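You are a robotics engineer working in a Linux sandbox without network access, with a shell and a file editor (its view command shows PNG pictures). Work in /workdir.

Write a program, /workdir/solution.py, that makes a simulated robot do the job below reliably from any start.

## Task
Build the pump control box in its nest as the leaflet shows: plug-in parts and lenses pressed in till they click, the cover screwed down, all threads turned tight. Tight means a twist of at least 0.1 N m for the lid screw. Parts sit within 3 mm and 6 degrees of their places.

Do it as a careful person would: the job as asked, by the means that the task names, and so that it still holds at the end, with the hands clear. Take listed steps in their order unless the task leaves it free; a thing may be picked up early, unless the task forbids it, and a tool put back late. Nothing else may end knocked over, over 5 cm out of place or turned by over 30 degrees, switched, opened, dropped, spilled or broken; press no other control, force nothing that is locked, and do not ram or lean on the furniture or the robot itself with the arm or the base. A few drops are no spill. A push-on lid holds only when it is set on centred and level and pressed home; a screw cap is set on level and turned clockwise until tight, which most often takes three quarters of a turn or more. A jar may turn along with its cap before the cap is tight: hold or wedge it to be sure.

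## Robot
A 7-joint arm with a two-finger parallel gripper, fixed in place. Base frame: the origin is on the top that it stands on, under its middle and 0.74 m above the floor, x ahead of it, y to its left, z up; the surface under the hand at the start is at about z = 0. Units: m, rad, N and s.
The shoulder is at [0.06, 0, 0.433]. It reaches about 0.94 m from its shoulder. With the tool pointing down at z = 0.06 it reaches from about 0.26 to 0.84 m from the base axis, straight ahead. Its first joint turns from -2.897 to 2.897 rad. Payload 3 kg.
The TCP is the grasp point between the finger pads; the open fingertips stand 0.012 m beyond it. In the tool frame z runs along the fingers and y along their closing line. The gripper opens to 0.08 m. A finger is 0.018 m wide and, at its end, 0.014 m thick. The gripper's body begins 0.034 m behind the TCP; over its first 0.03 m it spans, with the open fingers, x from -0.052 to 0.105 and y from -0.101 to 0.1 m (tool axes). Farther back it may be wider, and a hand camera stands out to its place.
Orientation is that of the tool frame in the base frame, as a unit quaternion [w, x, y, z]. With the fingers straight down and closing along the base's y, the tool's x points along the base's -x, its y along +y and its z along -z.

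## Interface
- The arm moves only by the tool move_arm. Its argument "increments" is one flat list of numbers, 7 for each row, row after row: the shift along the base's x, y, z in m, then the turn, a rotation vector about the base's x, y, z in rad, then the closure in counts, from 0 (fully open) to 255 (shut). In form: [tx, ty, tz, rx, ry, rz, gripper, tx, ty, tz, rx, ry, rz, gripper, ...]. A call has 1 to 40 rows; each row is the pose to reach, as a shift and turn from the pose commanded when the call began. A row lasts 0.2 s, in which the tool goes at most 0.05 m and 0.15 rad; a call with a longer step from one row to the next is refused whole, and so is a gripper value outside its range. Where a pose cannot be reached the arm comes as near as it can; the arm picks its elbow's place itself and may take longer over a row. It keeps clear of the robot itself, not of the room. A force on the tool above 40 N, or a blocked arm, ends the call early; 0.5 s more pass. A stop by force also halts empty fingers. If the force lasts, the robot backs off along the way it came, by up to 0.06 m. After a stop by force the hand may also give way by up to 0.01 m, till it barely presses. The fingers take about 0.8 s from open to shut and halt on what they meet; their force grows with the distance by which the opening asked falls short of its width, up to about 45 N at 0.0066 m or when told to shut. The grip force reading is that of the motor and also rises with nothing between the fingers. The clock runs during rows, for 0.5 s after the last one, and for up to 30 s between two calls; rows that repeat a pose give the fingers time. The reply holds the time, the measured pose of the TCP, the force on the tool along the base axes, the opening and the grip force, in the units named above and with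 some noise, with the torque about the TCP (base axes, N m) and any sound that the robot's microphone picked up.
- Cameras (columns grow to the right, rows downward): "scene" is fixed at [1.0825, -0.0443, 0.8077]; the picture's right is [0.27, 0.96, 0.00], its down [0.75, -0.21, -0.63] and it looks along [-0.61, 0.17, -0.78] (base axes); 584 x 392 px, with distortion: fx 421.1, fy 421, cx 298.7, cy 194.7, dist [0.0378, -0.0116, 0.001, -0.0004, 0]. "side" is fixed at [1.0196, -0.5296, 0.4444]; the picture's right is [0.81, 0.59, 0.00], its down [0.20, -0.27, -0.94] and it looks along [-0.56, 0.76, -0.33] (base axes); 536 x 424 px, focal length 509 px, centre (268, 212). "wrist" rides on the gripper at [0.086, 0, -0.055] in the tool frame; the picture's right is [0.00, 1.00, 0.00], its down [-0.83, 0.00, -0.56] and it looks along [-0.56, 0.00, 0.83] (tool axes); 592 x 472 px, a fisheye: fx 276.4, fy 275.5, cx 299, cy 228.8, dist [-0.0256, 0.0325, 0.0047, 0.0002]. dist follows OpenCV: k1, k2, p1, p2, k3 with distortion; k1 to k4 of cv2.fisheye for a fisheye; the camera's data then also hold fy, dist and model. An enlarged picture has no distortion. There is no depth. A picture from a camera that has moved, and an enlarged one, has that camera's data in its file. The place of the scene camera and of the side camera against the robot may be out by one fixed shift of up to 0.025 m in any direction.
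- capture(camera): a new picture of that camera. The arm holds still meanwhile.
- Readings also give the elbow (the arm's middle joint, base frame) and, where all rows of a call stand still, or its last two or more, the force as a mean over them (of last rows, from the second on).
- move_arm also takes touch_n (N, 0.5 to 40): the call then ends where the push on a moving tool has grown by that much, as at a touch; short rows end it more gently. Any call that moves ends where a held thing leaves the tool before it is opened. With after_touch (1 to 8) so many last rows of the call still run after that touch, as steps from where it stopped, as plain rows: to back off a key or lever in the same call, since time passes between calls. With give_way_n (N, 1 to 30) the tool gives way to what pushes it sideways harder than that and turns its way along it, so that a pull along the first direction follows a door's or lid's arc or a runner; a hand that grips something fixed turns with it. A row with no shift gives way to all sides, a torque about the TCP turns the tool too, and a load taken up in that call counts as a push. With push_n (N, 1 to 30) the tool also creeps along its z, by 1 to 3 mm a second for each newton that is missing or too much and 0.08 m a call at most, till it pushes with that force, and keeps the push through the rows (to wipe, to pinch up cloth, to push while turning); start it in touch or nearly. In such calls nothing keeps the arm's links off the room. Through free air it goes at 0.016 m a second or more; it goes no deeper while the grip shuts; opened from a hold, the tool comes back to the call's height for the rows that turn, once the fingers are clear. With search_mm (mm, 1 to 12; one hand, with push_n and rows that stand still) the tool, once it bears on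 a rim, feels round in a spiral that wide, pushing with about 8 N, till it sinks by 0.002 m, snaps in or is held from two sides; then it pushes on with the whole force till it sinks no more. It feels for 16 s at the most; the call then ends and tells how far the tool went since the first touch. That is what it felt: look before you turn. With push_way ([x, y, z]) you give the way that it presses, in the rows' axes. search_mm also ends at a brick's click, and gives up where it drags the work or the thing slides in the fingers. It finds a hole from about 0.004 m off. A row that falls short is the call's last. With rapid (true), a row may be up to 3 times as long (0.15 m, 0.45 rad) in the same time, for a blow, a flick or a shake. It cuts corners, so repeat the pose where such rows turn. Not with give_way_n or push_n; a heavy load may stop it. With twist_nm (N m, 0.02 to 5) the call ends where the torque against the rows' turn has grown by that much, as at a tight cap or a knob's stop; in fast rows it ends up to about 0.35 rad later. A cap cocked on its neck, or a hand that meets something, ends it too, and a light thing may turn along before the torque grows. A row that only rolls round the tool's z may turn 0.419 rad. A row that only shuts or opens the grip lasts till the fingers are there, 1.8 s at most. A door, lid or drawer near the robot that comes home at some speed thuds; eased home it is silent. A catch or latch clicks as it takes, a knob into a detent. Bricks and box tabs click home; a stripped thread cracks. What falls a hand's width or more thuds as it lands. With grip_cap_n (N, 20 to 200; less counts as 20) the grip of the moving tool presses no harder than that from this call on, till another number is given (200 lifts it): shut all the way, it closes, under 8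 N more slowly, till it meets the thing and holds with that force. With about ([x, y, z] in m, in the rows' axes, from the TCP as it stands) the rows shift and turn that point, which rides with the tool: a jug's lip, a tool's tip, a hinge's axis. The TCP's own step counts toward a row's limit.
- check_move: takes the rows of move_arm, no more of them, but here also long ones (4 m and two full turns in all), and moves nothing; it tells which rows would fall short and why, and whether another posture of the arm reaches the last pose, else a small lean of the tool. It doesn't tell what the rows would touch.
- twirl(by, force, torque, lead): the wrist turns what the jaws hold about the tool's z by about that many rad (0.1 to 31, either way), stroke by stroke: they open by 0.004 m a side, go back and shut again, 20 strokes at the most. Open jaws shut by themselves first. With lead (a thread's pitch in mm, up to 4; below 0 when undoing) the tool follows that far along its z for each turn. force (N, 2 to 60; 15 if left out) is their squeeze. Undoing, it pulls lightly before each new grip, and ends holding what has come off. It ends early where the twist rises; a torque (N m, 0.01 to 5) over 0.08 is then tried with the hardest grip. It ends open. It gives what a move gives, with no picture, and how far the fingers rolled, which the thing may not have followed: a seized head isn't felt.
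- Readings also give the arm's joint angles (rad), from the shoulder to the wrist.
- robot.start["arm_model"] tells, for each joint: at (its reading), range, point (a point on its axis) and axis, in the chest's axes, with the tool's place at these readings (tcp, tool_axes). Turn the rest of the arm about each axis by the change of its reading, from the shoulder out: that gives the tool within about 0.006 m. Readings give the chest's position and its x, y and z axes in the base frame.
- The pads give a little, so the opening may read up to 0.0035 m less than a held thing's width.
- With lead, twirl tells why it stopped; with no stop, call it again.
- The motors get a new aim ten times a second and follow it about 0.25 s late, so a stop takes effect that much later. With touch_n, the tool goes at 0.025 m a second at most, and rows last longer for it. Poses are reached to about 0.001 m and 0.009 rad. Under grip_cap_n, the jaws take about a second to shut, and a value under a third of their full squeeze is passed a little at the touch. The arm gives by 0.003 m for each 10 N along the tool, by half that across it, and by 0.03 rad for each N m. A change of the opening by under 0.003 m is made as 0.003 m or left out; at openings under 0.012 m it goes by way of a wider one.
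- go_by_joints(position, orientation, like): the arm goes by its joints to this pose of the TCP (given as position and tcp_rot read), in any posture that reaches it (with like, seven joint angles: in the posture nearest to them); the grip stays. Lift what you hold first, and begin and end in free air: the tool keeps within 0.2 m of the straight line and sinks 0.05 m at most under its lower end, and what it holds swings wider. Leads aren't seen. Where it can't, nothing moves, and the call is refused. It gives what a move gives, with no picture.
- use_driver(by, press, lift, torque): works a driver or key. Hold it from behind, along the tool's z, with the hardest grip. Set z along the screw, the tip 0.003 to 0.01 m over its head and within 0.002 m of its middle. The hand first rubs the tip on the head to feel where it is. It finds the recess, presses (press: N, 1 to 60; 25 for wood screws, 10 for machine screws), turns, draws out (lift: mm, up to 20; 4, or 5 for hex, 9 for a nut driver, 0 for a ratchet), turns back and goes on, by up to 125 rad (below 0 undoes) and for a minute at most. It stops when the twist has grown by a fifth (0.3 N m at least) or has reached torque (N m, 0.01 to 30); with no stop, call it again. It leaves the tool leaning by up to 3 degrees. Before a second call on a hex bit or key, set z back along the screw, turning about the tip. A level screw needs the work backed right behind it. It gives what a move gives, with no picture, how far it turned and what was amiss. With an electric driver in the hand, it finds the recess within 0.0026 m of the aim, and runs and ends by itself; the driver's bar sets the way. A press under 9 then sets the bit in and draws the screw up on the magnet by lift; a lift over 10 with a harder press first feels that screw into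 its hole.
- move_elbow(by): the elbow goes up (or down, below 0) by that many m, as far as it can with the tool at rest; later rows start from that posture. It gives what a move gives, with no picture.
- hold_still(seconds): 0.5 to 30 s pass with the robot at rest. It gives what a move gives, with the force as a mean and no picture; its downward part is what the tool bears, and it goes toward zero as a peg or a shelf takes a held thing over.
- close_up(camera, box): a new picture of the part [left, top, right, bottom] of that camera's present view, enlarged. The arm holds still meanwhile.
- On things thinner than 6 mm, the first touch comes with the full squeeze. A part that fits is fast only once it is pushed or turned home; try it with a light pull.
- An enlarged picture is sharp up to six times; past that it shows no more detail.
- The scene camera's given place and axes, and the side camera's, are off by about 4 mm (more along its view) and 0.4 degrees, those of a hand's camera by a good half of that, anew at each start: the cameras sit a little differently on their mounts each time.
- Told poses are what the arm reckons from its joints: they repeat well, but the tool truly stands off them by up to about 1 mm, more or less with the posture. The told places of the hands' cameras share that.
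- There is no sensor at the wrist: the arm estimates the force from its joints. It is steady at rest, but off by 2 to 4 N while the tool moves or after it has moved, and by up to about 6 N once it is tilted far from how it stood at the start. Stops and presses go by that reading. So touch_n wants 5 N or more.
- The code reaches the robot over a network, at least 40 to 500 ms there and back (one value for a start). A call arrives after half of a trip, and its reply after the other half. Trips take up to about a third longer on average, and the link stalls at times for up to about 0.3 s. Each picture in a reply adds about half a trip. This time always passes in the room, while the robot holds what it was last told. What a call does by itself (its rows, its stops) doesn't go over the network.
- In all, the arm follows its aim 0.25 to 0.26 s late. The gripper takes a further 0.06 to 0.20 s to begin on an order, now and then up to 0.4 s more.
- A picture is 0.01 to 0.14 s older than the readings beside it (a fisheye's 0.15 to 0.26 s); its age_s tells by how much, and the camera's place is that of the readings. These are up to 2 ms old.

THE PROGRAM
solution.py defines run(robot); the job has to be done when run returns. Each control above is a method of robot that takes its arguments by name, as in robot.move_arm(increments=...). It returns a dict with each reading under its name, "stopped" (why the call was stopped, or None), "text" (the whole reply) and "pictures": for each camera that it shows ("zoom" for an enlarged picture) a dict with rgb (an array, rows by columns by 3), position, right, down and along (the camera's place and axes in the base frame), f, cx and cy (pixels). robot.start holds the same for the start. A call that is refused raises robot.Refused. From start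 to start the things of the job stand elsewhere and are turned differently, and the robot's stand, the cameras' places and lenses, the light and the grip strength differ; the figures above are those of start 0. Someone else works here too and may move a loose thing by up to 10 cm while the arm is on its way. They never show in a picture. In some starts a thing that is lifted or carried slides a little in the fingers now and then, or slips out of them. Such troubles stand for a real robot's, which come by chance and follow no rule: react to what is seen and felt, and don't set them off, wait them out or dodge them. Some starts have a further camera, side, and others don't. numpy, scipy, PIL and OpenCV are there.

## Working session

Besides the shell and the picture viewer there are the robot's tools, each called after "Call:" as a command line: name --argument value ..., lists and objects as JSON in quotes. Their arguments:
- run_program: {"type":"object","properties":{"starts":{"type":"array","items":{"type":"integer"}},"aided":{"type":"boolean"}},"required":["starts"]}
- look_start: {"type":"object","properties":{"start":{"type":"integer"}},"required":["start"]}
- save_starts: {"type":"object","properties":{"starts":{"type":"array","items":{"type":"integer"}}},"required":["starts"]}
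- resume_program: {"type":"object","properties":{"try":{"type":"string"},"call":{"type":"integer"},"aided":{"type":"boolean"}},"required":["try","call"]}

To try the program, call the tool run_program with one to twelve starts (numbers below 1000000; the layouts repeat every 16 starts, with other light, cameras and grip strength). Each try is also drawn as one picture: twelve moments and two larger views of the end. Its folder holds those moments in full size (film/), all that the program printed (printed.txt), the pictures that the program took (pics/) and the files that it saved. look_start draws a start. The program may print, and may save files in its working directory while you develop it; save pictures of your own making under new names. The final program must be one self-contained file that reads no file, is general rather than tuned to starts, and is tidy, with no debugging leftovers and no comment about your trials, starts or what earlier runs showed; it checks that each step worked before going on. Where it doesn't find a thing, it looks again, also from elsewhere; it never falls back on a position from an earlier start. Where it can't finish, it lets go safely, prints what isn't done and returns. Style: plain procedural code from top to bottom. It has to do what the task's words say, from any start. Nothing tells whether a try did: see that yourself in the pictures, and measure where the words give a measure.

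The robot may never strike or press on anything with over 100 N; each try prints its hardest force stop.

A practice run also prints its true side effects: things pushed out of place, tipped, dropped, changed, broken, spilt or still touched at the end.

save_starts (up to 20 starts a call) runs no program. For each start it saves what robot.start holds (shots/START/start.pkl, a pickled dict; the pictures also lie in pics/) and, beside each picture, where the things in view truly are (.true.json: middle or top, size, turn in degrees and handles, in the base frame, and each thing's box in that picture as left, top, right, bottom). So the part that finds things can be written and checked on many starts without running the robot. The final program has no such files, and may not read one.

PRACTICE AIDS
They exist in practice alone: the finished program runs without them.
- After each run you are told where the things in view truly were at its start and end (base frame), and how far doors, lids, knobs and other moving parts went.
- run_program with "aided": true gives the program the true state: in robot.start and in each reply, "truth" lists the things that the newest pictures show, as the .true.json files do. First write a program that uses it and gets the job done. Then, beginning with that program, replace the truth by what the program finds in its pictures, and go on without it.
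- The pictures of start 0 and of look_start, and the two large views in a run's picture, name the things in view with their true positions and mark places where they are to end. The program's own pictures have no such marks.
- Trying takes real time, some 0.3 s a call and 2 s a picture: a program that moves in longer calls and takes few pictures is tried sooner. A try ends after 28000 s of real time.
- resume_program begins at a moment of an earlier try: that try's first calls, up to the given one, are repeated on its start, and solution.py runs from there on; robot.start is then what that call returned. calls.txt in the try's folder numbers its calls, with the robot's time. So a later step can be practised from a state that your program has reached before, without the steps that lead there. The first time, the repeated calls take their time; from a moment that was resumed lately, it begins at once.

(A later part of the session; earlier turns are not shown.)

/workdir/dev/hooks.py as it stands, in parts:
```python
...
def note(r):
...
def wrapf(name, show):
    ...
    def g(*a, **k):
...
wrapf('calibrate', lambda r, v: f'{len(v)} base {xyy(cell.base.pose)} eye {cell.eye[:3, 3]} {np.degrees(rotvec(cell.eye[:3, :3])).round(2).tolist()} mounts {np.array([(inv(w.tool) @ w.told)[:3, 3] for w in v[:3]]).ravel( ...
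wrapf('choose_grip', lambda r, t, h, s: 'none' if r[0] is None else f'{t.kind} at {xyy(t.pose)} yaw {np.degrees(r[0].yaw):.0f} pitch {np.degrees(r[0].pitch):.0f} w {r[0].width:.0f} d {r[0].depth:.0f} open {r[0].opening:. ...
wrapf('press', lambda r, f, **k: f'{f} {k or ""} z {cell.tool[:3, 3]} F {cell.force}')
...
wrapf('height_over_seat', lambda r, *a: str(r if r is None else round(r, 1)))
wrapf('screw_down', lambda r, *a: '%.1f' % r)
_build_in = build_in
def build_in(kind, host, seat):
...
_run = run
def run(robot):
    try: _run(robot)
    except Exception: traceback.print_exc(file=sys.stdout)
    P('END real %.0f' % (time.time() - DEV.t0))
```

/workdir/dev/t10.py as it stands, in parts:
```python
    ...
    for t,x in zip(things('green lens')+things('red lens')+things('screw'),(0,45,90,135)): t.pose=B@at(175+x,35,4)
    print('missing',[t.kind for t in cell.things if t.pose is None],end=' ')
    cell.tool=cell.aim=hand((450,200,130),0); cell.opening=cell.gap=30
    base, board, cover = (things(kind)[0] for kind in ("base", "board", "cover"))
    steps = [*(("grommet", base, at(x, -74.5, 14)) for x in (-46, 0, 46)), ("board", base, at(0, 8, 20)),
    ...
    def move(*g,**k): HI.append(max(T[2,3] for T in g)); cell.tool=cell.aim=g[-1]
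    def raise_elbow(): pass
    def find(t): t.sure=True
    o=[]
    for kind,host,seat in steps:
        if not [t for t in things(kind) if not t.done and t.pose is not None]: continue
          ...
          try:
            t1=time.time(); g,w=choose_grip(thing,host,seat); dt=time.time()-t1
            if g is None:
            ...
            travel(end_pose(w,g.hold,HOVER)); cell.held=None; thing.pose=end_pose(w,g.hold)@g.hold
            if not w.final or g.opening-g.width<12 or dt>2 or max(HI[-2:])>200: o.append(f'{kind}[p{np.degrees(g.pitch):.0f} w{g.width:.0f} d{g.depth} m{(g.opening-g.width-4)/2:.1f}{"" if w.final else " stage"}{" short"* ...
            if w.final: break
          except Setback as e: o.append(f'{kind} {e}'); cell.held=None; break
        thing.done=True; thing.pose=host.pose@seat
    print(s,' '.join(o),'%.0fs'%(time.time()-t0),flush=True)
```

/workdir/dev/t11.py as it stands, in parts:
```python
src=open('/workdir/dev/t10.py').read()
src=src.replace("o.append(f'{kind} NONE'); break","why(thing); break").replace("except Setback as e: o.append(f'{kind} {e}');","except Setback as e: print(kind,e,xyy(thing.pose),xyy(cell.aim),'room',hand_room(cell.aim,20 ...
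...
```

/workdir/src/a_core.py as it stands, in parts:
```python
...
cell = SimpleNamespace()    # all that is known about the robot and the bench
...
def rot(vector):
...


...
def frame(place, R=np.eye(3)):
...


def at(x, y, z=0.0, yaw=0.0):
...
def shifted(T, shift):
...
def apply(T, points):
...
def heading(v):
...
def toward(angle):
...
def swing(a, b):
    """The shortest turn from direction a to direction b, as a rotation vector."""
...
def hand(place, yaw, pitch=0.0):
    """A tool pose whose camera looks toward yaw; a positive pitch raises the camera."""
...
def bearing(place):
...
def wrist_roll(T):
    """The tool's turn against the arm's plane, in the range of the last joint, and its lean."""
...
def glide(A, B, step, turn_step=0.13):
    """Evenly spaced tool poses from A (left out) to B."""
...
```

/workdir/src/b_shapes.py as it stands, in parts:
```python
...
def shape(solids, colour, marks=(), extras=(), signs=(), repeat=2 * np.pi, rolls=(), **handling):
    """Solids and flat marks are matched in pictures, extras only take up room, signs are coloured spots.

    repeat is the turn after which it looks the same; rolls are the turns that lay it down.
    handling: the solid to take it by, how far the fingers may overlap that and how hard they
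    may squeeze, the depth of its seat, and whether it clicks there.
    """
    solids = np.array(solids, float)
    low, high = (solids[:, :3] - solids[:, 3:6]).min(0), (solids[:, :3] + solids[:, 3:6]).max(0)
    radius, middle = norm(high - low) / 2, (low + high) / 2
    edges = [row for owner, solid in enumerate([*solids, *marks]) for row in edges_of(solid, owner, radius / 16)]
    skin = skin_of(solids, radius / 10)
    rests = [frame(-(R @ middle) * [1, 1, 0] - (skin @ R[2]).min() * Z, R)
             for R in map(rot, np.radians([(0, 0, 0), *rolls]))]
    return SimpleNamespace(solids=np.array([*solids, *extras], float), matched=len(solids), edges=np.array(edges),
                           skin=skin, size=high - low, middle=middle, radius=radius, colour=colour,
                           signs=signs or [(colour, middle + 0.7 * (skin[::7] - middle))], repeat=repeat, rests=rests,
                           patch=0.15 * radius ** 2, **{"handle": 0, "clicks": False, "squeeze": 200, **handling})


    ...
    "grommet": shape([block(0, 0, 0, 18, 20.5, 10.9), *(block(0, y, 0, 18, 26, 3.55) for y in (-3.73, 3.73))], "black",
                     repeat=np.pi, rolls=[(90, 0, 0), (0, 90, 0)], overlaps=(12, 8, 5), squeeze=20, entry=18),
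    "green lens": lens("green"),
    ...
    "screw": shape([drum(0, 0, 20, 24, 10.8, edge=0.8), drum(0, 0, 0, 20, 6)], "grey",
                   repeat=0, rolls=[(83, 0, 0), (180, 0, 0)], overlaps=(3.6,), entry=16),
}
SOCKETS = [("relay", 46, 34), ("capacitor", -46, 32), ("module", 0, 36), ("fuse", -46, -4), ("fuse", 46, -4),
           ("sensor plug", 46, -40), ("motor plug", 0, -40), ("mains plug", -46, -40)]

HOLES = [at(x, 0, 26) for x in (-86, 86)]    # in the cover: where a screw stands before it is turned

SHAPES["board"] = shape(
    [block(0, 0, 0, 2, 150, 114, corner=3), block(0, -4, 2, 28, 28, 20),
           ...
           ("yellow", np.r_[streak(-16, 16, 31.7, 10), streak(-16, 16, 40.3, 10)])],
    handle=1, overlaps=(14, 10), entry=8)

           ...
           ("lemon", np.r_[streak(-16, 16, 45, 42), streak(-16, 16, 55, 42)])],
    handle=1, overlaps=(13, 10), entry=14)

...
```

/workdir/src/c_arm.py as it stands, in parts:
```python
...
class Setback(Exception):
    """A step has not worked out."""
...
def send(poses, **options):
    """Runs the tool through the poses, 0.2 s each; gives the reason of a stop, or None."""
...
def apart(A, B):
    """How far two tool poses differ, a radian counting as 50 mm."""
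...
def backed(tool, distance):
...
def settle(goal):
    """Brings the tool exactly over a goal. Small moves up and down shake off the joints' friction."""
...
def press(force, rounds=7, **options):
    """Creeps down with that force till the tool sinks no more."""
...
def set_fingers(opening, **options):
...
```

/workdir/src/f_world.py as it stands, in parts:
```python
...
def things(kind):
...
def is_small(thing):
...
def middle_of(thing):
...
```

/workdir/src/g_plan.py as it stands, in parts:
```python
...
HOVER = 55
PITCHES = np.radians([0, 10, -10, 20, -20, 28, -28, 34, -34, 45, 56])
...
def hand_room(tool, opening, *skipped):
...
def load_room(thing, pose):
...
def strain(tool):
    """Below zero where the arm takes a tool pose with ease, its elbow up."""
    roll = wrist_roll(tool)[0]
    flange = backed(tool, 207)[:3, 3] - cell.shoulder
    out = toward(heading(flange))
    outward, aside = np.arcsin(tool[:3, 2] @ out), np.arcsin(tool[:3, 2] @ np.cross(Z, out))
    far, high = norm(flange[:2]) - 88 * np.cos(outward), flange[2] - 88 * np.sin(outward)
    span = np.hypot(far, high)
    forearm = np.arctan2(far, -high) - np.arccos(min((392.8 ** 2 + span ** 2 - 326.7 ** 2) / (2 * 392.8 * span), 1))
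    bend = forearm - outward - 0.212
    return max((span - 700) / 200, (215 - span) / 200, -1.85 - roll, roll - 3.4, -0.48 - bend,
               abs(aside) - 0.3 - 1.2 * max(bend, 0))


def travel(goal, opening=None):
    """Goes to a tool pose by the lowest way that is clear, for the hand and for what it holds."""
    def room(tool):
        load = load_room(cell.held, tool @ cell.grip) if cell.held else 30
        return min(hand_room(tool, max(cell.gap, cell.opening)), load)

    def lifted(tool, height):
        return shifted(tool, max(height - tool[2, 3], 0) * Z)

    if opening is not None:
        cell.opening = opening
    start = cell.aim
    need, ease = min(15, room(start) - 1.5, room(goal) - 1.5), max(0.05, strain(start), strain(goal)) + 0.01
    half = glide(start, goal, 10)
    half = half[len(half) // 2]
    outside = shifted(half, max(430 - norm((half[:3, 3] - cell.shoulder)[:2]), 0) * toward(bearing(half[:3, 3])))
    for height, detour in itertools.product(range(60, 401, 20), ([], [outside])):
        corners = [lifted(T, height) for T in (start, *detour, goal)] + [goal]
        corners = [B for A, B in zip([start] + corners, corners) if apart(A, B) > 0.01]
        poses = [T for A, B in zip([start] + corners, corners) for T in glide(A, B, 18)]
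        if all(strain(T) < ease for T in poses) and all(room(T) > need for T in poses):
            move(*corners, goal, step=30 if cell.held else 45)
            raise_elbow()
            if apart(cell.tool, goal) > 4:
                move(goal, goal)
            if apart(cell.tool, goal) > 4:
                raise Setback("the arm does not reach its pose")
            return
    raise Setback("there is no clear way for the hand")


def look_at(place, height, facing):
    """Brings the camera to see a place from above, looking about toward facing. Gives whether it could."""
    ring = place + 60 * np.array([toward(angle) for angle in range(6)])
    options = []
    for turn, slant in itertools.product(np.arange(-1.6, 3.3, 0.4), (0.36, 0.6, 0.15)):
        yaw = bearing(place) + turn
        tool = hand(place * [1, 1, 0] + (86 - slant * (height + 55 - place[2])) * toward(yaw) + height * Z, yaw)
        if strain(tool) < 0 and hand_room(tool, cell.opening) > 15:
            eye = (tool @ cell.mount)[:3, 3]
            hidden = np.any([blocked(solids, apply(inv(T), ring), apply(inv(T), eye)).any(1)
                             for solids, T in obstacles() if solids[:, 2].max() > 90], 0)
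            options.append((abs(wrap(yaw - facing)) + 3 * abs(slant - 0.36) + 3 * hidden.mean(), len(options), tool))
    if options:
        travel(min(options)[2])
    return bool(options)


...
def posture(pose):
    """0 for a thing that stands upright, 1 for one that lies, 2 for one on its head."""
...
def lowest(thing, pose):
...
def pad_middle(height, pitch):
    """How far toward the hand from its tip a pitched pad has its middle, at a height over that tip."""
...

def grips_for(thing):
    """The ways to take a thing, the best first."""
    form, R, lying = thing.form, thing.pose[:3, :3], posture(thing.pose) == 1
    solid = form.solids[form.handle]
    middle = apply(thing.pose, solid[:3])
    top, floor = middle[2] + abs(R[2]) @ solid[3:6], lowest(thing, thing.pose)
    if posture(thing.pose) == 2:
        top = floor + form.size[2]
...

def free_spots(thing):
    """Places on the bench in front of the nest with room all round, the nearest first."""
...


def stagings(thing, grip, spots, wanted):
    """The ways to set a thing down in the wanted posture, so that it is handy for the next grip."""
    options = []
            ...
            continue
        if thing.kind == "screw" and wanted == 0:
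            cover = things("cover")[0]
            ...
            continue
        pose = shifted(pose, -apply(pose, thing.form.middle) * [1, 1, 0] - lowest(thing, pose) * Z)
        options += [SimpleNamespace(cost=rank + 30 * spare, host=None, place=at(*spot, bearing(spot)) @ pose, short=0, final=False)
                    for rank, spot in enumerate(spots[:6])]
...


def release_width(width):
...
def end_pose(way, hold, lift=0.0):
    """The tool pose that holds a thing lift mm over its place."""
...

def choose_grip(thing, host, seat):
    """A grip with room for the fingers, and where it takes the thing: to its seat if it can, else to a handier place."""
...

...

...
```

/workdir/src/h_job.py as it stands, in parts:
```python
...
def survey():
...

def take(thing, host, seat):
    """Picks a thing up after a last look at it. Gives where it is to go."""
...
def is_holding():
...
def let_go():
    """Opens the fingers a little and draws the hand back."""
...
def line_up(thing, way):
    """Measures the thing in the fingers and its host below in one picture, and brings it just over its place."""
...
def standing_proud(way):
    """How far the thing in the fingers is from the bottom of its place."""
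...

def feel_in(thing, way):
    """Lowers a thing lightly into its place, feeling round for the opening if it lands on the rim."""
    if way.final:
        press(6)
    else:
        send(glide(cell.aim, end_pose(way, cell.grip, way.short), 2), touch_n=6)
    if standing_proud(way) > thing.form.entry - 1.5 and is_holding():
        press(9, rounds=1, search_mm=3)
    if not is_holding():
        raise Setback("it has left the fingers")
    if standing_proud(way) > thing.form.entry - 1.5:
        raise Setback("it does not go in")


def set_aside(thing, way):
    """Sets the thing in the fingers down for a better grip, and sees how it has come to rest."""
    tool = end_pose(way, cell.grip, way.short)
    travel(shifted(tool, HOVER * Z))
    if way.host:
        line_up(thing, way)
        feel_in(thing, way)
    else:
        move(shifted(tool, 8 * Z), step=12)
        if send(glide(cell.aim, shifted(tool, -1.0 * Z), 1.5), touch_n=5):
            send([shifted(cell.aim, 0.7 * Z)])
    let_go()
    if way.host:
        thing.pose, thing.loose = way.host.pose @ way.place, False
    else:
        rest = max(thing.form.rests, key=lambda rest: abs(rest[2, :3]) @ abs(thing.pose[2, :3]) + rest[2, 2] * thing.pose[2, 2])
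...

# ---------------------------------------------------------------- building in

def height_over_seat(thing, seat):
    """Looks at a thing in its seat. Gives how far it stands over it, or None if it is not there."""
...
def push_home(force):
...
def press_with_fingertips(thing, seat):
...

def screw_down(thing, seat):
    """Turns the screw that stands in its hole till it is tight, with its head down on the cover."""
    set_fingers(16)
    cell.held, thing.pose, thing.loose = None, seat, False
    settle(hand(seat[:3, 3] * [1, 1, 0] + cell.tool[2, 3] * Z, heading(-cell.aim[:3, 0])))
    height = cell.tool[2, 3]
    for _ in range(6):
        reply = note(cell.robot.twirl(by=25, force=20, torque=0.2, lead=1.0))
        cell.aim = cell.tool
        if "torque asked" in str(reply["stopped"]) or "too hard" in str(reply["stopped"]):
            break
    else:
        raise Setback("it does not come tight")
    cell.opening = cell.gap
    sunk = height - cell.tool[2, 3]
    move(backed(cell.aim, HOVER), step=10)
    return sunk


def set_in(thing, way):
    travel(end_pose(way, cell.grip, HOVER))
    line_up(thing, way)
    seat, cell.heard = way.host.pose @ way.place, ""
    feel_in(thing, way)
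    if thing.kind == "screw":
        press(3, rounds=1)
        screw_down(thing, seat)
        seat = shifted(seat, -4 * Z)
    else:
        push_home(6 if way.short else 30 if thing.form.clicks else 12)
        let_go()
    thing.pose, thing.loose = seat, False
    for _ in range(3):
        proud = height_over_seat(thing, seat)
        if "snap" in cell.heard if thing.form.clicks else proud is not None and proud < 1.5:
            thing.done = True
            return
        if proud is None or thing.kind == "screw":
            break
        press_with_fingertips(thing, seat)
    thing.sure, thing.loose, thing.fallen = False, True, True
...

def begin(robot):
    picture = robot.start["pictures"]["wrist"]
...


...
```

```bash
cd /workdir; python3 - <<'E'
p='/workdir/src/g_plan.py'; s=open(p).read()
a=s.index('    start = cell.aim\n'); b=s.index('def look_at')
s=s[:a]+'''    start = cell.aim
    ease = max(0.05, strain(start), strain(goal)) + 0.01
    half = glide(start, goal, 10)
    half = half[len(half) // 2]
    detours = [[], *([shifted(half, out * toward(bearing(half[:3, 3])))] for out in (60, -60, 150))]
    exits = [start, shifted(start, 40 * toward(bearing(start[:3, 3])))]
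    for need in (min(15, room(start) - 1.5, room(goal) - 1.5), 3):
        for height, first, detour in itertools.product(range(60, 401, 20), exits, detours):
            corners = [first, *(lifted(T, height) for T in (first, *detour, goal)), goal]
            corners = [B for A, B in zip([start] + corners, corners) if apart(A, B) > 0.01]
            poses = [T for A, B in zip([start] + corners, corners) for T in glide(A, B, 18)]
            if all(strain(T) < ease for T in poses) and all(room(T) > need for T in poses[2::4] + poses):
                move(*corners, goal, step=30 if cell.held else 45)
                raise_elbow()
                if apart(cell.tool, goal) > 4:
                    move(goal, goal)
                if apart(cell.tool, goal) > 4:
                    raise Setback("the arm does not reach its pose")
                return
    raise Setback("there is no clear way for the hand")


'''+s[b:]
a=s.index('def grips_for'); b=s.index('def free_spots')
s=s[:a]+'''def grips_for(thing, askew):
    """The ways to take a thing, the best first. Askew, the pads turn it square to themselves as they shut."""
    form, R, lying = thing.form, thing.pose[:3, :3], posture(thing.pose) == 1
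    solid = form.solids[form.handle]
    middle = apply(thing.pose, solid[:3])
    top, floor = middle[2] + abs(R[2]) @ solid[3:6], lowest(thing, thing.pose)
    if posture(thing.pose) == 2:
        top = floor + form.size[2]
    widths = form.size if is_small(thing) else 2 * solid[3:6]
    if form.repeat:
        ways = [(heading(R[:, k]) + side * np.pi / 2, widths[k]) for k in (0, 1) for side in (-1, 1)
                if abs(R[2, k]) < 0.7 and widths[k] < 60]
    else:
        ways = [(heading(R[:, 2]) + turn, widths[0]) for turn in np.arange(0, 6.2, np.pi if lying else np.pi / 12)]
    depths = form.overlaps if posture(thing.pose) == 0 else (min(top - floor, 22), min(top - floor, 22) - 4)
    errors = itertools.product((0, 0.25, -0.25, 0.5, -0.5) if form.repeat else (0,), (0, 0.18, -0.18, 0.35, -0.35))
    shifts = [(0, *error) for error in errors if any(error)] if askew else [(aside, 0, 0) for aside in (0, -4, 4, -8, 8)]
    roll_now, grips = wrist_roll(cell.tool)[0], []
    for (yaw, width), pitch, depth, (aside, skew, tilt) in itertools.product(ways, PITCHES, depths, shifts):
        length = 2 * abs(toward(yaw) @ R) @ solid[3:6]
        tips = max(top - depth, floor + 1.5 + 9 * abs(np.sin(pitch)))
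        if abs(aside) > 0.31 * length * bool(form.repeat or lying) or (tilt and top - tips < 5 + width / 2 * abs(tilt)):
            continue
        touch = max(middle[2], floor + 4) if lying else (top + tips) / 2
        place = middle + (aside - pad_middle(touch - tips, pitch)) * toward(yaw)
        square = backed(hand([*place[:2], tips], yaw, pitch), 12)
        pivot = frame([*middle[:2], touch])
        tool = pivot @ frame(0, rot(skew * Z) @ rot(tilt * square[:3, 0])) @ inv(pivot) @ square
        if strain(tool) < 0 and strain(backed(tool, HOVER)) < 0:
            cost = (3 * abs(pitch) + 3 * abs(skew) + 6 * abs(tilt) + (depths[0] - depth) / 8 + abs(aside) / 5
                    + width / 8 + 0.15 * abs(wrist_roll(tool)[0] - roll_now)
                    + sum(2 / (1 + apart(tool, other) / 10) for other in thing.spoilt))
            grips.append(SimpleNamespace(cost=cost, tool=tool, width=width, depth=depth, hold=inv(square) @ thing.pose,
                                         span=width + length * abs(skew) + depth * abs(tilt), pitch=pitch, askew=askew))
    return sorted(grips, key=lambda grip: grip.cost)


def seatings(thing, grip, host, seats):
    """The ways to put a thing into one of its seats. Some things may be let go a little short of it."""
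    if grip.askew or np.arccos(min(-grip.hold[2, 2], 1)) > thing.form.lean:
        return []
    shorts = (0, 4, 8) if thing.kind == "screw" else (0, 5) if thing.form.clicks and grip.depth < 8 else (0,)
    return [SimpleNamespace(cost=short + 10 * rank, host=host, seat=seat, place=seat @ at(0, 0, 0, turn), short=short)
            for rank, seat in enumerate(seats) for short in shorts
            for turn in np.arange(0, 6.2, thing.form.repeat or np.pi / 12)]


'''+s[b:]
a=s.index('        if thing.kind == "screw" and wanted == 0'); b=s.index('        pose = shifted(pose, -apply(pose')
s=s[:a]+s[b:]
s=s.replace('''host=None, place=at(*spot, bearing(spot)) @ pose, short=0, final=False)''','''host=None, place=at(*spot, bearing(spot)) @ pose, short=0)''')
a=s.index('def choose_grip')
s=s[:a]+'''def best_way(thing, grip, ways, need):
    """Of the ways to put a thing, the cheapest that is within reach and leaves the fingers room to open."""
    ends = [(way, end_pose(way, grip.hold, way.short)) for way in ways]
    roll = wrist_roll(grip.tool)[0]
    for way, tool in sorted(ends, key=lambda end: end[0].cost + abs(wrist_roll(end[1])[0] - roll)):
        if strain(tool) < 0 and all(hand_room(T, release_width(grip.width), thing) > need for T in
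                                    (tool, backed(tool, 12), backed(tool, 30), backed(tool, HOVER), shifted(tool, 25 * Z))):
            return way
    return None


def choose_grip(thing, host, seats):
    """A grip with room for the fingers, and where it takes the thing: to a seat if it can, else to a handier place."""
    def room_for(grip, need):
        return (all(hand_room(backed(grip.tool, back), grip.span + 2 * need + 4, thing) > need for back in (0, 12, 30, HOVER))
                and all(load_room(thing, backed(grip.tool, back) @ grip.hold) > 1 for back in (20, 38, HOVER)))

    spots, now = free_spots(thing), posture(thing.pose)
    postures = [wanted for wanted in (now - 1, now) if wanted >= (thing.kind == "screw")]
    for askew in (False, True) if is_small(thing) else (False,):
        grips = grips_for(thing, askew)
        for wanted, need, grip in itertools.product((None, *postures), (4, 2, 0.6), grips):
            ways = seatings(thing, grip, host, seats) if wanted is None else stagings(thing, grip, spots, wanted)
            way = ways and room_for(grip, max(need, 1.5)) and best_way(thing, grip, ways, need)
            if way:
                grip.opening = grip.span + 2 * max(need, 1.5) + 4
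                return grip, way
    return None, None
'''
open(p,'w').write(s)

p='/workdir/src/b_shapes.py'; s=open(p).read()
s=s.replace('''"squeeze": 200, **handling''','''"squeeze": 200, "lean": 0.02, **handling''')
s=s.replace('''    may squeeze, the depth of its seat, and whether it clicks there.''','''    may squeeze, the depth of its seat, how far the hand may lean there, and whether it clicks.''')
s=s.replace("squeeze=20, entry=18)","squeeze=20, entry=18, lean=0.36)").replace("overlaps=(3.6,), entry=16)","overlaps=(3.6,), entry=16, lean=1.1)")
s=s.replace("overlaps=(14, 10), entry=8)","overlaps=(14, 10), entry=8, lean=0.36)").replace("overlaps=(13, 10), entry=14)","overlaps=(13, 10), entry=14, lean=0.36)")
s=s.replace('''HOLES = [at(x, 0, 26) for x in (-86, 86)]    # in the cover: where a screw stands before it is turned

''','')
open(p,'w').write(s)

p='/workdir/src/h_job.py'; s=open(p).read()
s=s.replace("def take(thing, host, seat):","def take(thing, host, seats):").replace("choose_grip(thing, host, seat)","choose_grip(thing, host, seats)")
a=s.index('def feel_in'); b=s.index('# ---------------------------------------------------------------- building in')
s=s[:a]+'''def feel_in(thing, way):
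    """Lowers a thing lightly into its seat, feeling round for the opening if it lands on the rim."""
    if thing.kind == "screw" and way.short:
        send(glide(cell.aim, end_pose(way, cell.grip, way.short), 2), touch_n=6)
    else:
        press(6)
    if standing_proud(way) > thing.form.entry - 1.5 and is_holding():
        press(9, rounds=1, search_mm=3)
    if not is_holding():
        raise Setback("it has left the fingers")
    if standing_proud(way) > thing.form.entry - 1.5:
        raise Setback("it does not go in")


def set_aside(thing, way):
    """Sets the thing in the fingers down on the bench, for a better grip."""
    tool = end_pose(way, cell.grip)
    travel(shifted(tool, HOVER * Z))
    move(shifted(tool, 9 * Z), step=12)
    if send(glide(cell.aim, shifted(tool, -1.0 * Z), 1.5), touch_n=5):
        send([shifted(cell.aim, 0.7 * Z)])
    let_go()
    up = thing.pose[2, :3]
    rest = max((np.where(up < 0, [-1, -1, 1], 1) * rest[2, :3] for rest in thing.form.rests), key=lambda rest: rest @ up)
    pose = frame(0, thing.pose[:3, :3] @ rot(swing(rest, up)))
    thing.pose = shifted(pose, (middle_of(thing) - apply(pose, thing.form.middle)) * [1, 1, 0] - lowest(thing, pose) * Z)


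'''+s[b:]
a=s.index('def screw_down'); b=s.index('def begin')
s=s[:a]+'''def screw_down(thing, seat):
    """Turns the screw that stands in its hole till it is tight."""
    head = seat[:3, 3] + (thing.form.size[2] - thing.form.overlaps[0] + 12) * Z
    tool = hand(head, bearing(head) + np.clip(wrist_roll(cell.tool)[0], -0.5, 2.0))
    travel(shifted(tool, HOVER * Z), 19)
    settle(shifted(tool, 8 * Z))
    move(tool, step=2, touch_n=8)
    for _ in range(6):
        stop = str(note(cell.robot.twirl(by=25, force=20, torque=0.2, lead=1.0))["stopped"])
        cell.aim, cell.opening = cell.tool, cell.gap
        tight = "torque asked" in stop or "too hard" in stop
        if tight:
            break
    move(backed(cell.aim, HOVER), step=10)
    if not tight:
        raise Setback("it does not come tight")


def set_in(thing, way):
    """Puts the thing in the fingers into its seat and makes sure that it is home."""
    travel(end_pose(way, cell.grip, HOVER))
    line_up(thing, way)
    seat, cell.heard = way.host.pose @ way.place, ""
    feel_in(thing, way)
    if not way.short:
        push_home(30 if thing.form.clicks else 3 if thing.kind == "screw" else 12)
    let_go()
    thing.pose, thing.loose = seat, False
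    if thing.kind == "screw":
        screw_down(thing, seat)
        thing.pose = seat = shifted(seat, -4 * Z)
    for _ in range(3):
        proud = height_over_seat(thing, seat)
        if "snap" in cell.heard if thing.form.clicks else proud is not None and proud < 1.5:
            thing.done = True
            return
        if proud is None or thing.kind == "screw":
            break
        press_with_fingertips(thing, seat)
    thing.sure, thing.loose, thing.fallen = False, True, True
    raise Setback("it is not home")


def recover(thing):
    """After a setback: frees the hand, and gets clear of the work."""
    if cell.held and not is_holding():
        thing.pose, cell.held = cell.tool @ cell.grip, None
        thing.sure, thing.fallen = False, True
    if not cell.held and cell.opening == 0:
        set_fingers(cell.gap + 5)
    if cell.tool[2, 3] < 150:
        send(glide(cell.aim, backed(cell.aim, 40), 10))
    if cell.held:
        grip = SimpleNamespace(tool=cell.tool, pitch=np.arcsin(cell.tool[2, 0]), hold=cell.grip, width=cell.width)
        way = best_way(thing, grip, stagings(thing, grip, free_spots(thing), posture(cell.tool @ cell.grip)), 1)
        if not way:
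            raise Setback("there is no place to set it down")
        set_aside(thing, way)


def build_in(kind, host, seats):
    """Builds one thing of a kind into one of the free seats, which is then struck off."""
    thing = min((thing for thing in things(kind) if not thing.done),
                key=lambda thing: norm((thing.pose - host.pose @ seats[0])[:3, 3]))
    hindered = False
    for _ in range(12):
        try:
            if hindered:
                recover(thing)
            hindered = False
            if not thing.sure:
                find(thing)
            way = take(thing, host, seats)
            if way.host:
                set_in(thing, way)
                seats[:] = [seat for seat in seats if seat is not way.seat]
                return
            set_aside(thing, way)
        except Setback as trouble:
            print(f"{kind}: {trouble}")
            hindered = True
    raise Setback(f"the {kind} cannot be built in")


def leaflet_steps():
    """In the leaflet's order: the kind of thing, what it goes into, and its seats there."""
    base, board, cover = (things(kind)[0] for kind in ("base", "board", "cover"))
    return [("grommet", base, [at(x, -74.5, 14) for x in (-46, 0, 46)]),
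            ("board", base, [at(0, 8, 20)]),
            *((kind, board, [at(x, y, 2) for _, x, y in sockets])
              for kind, sockets in itertools.groupby(SOCKETS, lambda socket: socket[0])),
            ("cover", base, [at(0, 0, 32)]),
            ("screw", cover, [at(x, 0, 26) for x in (-86, 86)]),
            ("green lens", cover, [at(-26, -48, 36)]),
            ("red lens", cover, [at(26, -48, 36)])]


'''+s[b:]
a=s.index('def run(')
s=s[:a]+'''def run(robot):
    begin(robot)
    steps = leaflet_steps()
    try:
        survey()
        for kind, host, seats in steps:
            while seats:
                build_in(kind, host, seats)
        print("The box is built.")
    except (Setback, robot.Refused) as trouble:
        print(f"Stopped, as {trouble}. Not built in: {', '.join(kind for kind, _, seats in steps for _ in seats)}.")
    send(glide(cell.aim, shifted(cell.aim, max(200 - cell.aim[2, 3], 0) * Z), 20))
'''
open(p,'w').write(s)

p='/workdir/dev/t10.py'; s=open(p).read()
a=s.index('    base, board, cover ='); b=s.index('    HI=[]')
s=s[:a]+"    steps=[(k,h,ss) for k,h,ss in leaflet_steps() for _ in ss]\n"+s[b:]
s=s.replace("for kind,host,seat in steps:","for kind,host,seats in steps:\n        seat=seats[0]").replace("choose_grip(thing,host,seat)","choose_grip(thing,host,seats)").replace("w.final","w.host")
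s=s.replace("thing.done=True; thing.pose=host.pose@seat","seat=w.seat if w and w.host else seat; thing.done=True; thing.pose=host.pose@seat; seats[:]=[q for q in seats if q is not seat]")
s=s.replace("if not w.host or g.opening-g.width<12 or dt>2 or max(HI[-2:])>200:","if not w.host or g.pitch or dt>3 or max(HI[-2:])>170:").replace("m{(g.opening-g.width-4)/2:.1f}","m{(g.opening-g.span-4)/2:.1f}{\" ASKEW\"*g.askew}")
s=s.replace("    print('missing',[t.kind for t in cell.things if t.pose is None],end=' ')\n","")
open(p,'w').write(s)
p='/workdir/dev/hooks.py'; s=open(p).read()
s=s.replace("yaw {np.degrees(r[0].yaw):.0f} ","yaw {np.degrees(heading(-r[0].tool[:3, 0])):.0f} ").replace("final {r[1].final}","askew {r[0].askew} final {bool(r[1].host)}").replace("wrapf('screw_down', lambda r, *a: '%.1f' % r)\n","")
open(p,'w').write(s)
E
python3 -c "
exec(open('/workdir/dev/off.py').read())
print(np.arcsin(hand((0,0,0),1,0.3)[2,0]))"
(python3 dev/t10.py 0 1 2 3 4 5 6 7 > /tmp/a.txt 2>&1 &  python3 dev/t10.py 8 9 10 11 12 13 14 15 > /tmp/b.txt 2>&1; wait; cat /tmp/a.txt /tmp/b.txt | sed 's/ m4.0//g; s/ 0s\]/]/g; s/grommet/g/g')
```

```text
0.3
0 g[p10 w11 d12 h87] g[p45 w11 d12 m2.0 stage h71] fuse[p-34 w28 d10 ASKEW stage h79 1s] screw[p-10 w11 d3.6 short h145] 7s
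1 g[p10 w11 d12 h87] g[p10 w11 d12 h87] fuse[p20 w10 d14 ASKEW stage h87 2s] screw[p-10 w11 d3.6 short h145] 8s
2 g[p10 w11 d12 h87] g[p-20 w11 d8 h90] fuse[p-20 w10 d14 stage h76] screw[p-10 w11 d3.6 short h145] 7s
3 g[p10 w11 d12 h87] g[p20 w11 d8 h90] fuse[p-20 w10 d14 stage h76] cover[p0 w37 d13 h220] screw[p-10 w11 d3.6 short h145] 7s
4 g[p-34 w11 d12 ASKEW stage h71 1s] fuse[p-34 w10 d14 stage h83] cover[p20 w37 d13 h143] screw[p10 w11 d3.6 short h145] 8s
5 fuse[p-10 w28 d14 stage h91 1s] fuse[p34 w10 d14 stage h84] screw[p10 w11 d3.6 short h145] 8s
6 g[p-10 w11 d12 h87] g[p45 w11 d8 stage h73] module[p0 w35 d14 stage h85 1s] fuse[p-28 w28 d14 stage h76 1s] fuse[p10 w10 d14 stage h77] screw[p-10 w11 d3.6 short h145] 9s
7 g[p20 w11 d8 h90] capacitor[p10 w28 d14 stage h96 1s] fuse[p-20 w28 d14 stage h86] screw[p10 w11 d3.6 short h145] 9s
8 g[p20 w11 d8 h90] g[p10 w11 d12 h87] fuse[p-10 w10 d14 stage h77] sensor plug[p-10 w12 d7 stage h85] screw[p-10 w11 d3.6 short h145] 6s
9 g[p-20 w11 d8 h90] board[p10 w20 d14 h120] capacitor[p-20 w28 d14 stage h95] fuse[p-28 w10 d14 stage h85] SHOVE(0s) SHOVE(0s) cover[p0 w37 d13 h180] screw[p-10 w11 d3.6 short h145] 8s
10 g[p-20 w11 d8 h90] g[p-20 w11 d8 m2.0 h90] capacitor[p-20 w28 d14 stage h95] fuse NONE screw[p-10 w11 d3.6 short h145] 5s
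11 g[p10 w11 d12 h87] g[p20 w11 d8 h90] g[p45 w11 d12 stage h71] fuse[p-10 w28 d14 stage h77] screw[p10 w11 d3.6 short h145] 8s
12 g[p10 w11 d12 h87] g[p-10 w11 d12 h87] fuse[p45 w10 d14 ASKEW stage h79 1s] SHOVE(1s) screw[p10 w11 d3.6 short h145] 9s
13 g[p10 w11 d12 h87] g[p45 w11 d12 stage h71] fuse NONE SHOVE(1s) cover[p0 w37 d13 h180] screw[p10 w11 d3.6 short h145] 7s
14 g[p-10 w11 d12 h87] g[p28 w26 d12 stage h80] board[p10 w28 d14 h120] fuse[p-28 w10 d7 stage h91 1s] fuse[p-10 w28 d10 ASKEW stage h220 4s] cover[p20 w37 d13 h143] screw[p10 w11 d3.6 short h145] 13s
15 g[p10 w11 d12 h87] g[p45 w11 d12 stage h71] g[p28 w11 d12 stage h72] module[p0 w35 d14 stage h85 1s] fuse[p-20 w10 d14 stage h88] cover[p10 w37 d10 m2.0 h160] screw[p-10 w11 d3.6 short h145] 9s
```

```bash
cd /workdir; python3 - <<'E'
p='/workdir/src/g_plan.py'; s=open(p).read()
s=s.replace('''    shifts = [(0, *error) for error in errors if any(error)] if askew else [(aside, 0, 0) for aside in (0, -4, 4, -8, 8)]
''','''    shifts = ([(aside, *error) for error in errors if any(error) for aside in (0, -8, 8)] if askew
              else [(aside, 0, 0) for aside in (0, -4, 4, -8, 8)])
''').replace("(span - 700) / 200","(span - 706) / 200")
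s=s.replace('''+ width / 8 + 0.15''','''+ width / 8 + 8 * max(strain(tool) + 0.08, 0) + 0.15''')
open(p,'w').write(s)
E
cat > dev/t12.py <<'E'
src=open('/workdir/dev/t10.py').read()
src=src.replace("            t1=time.time();","""            if kind=='screw' and len(seats)==2:
                for g in grips_for(thing,False)[:2]: print(g.pitch,[round(hand_room(backed(g.tool,b),g.span+12,thing),1) for b in (0,12,30,55)],[round(load_room(thing,backed(g.tool,b)@g.hold),1) for b in (20,38,55)],[round(hand_room(end_pose(w,g.hold,w.short),14,thing),1) for w in seatings(thing,g,host,seats)[::12]])
            t1=time.time();""")
exec(src)
E
python3 dev/t12.py 10 13 | cut -c1-400
```

```text
0.0 [np.float64(10.4), np.float64(22.4), 30.0, 30.0] [np.float64(10.0), np.float64(28.0), 30.0] [np.float64(4.4), np.float64(4.4), np.float64(8.4), np.float64(8.4), np.float64(12.4), np.float64(12.4), np.float64(4.4), np.float64(4.4), np.float64(8.4), np.float64(8.4), np.float64(12.4), np.float64(12.4)]
0.0 [np.float64(10.4), np.float64(22.4), 30.0, 30.0] [np.float64(10.0), np.float64(28.0), 30.0] [np.float64(4.4), np.float64(4.4), np.float64(8.4), np.float64(8.4), np.float64(12.4), np.float64(12.4), np.float64(4.4), np.float64(4.4), np.float64(8.4), np.float64(8.4), np.float64(12.4), np.float64(12.4)]
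10 grommet[p-20 w11 d8 m4.0 h90 0s] grommet[p-20 w11 d8 m2.0 h90 0s] capacitor[p-20 w28 d14 m4.0 stage h95 0s] fuse[p-34 w28 d10 m4.0 ASKEW stage h79 2s] screw[p-10 w11 d3.6 m4.0 short h145 0s] 8s
0.0 [np.float64(2.3), np.float64(2.3), np.float64(2.3), np.float64(2.3)] [np.float64(10.0), np.float64(28.0), 30.0] [np.float64(4.4), np.float64(4.4), np.float64(8.4), np.float64(8.4), np.float64(12.4), np.float64(12.4), np.float64(4.4), np.float64(4.4), np.float64(8.4), np.float64(8.4), np.float64(12.4), np.float64(12.4)]
0.0 [np.float64(3.5), np.float64(3.5), np.float64(3.5), np.float64(3.5)] [np.float64(10.0), np.float64(28.0), 30.0] [np.float64(4.4), np.float64(4.4), np.float64(8.4), np.float64(8.4), np.float64(12.4), np.float64(12.4), np.float64(4.4), np.float64(4.4), np.float64(8.4), np.float64(8.4), np.float64(12.4), np.float64(12.4)]
13 grommet[p10 w11 d12 m4.0 h87 0s] grommet[p45 w11 d12 m4.0 stage h71 0s] fuse[p-34 w10 d7 m4.0 ASKEW stage h82 1s] SHOVE(0s) cover[p0 w37 d13 m4.0 h180 0s] screw[p10 w11 d3.6 m4.0 short h145 0s] 9s
```

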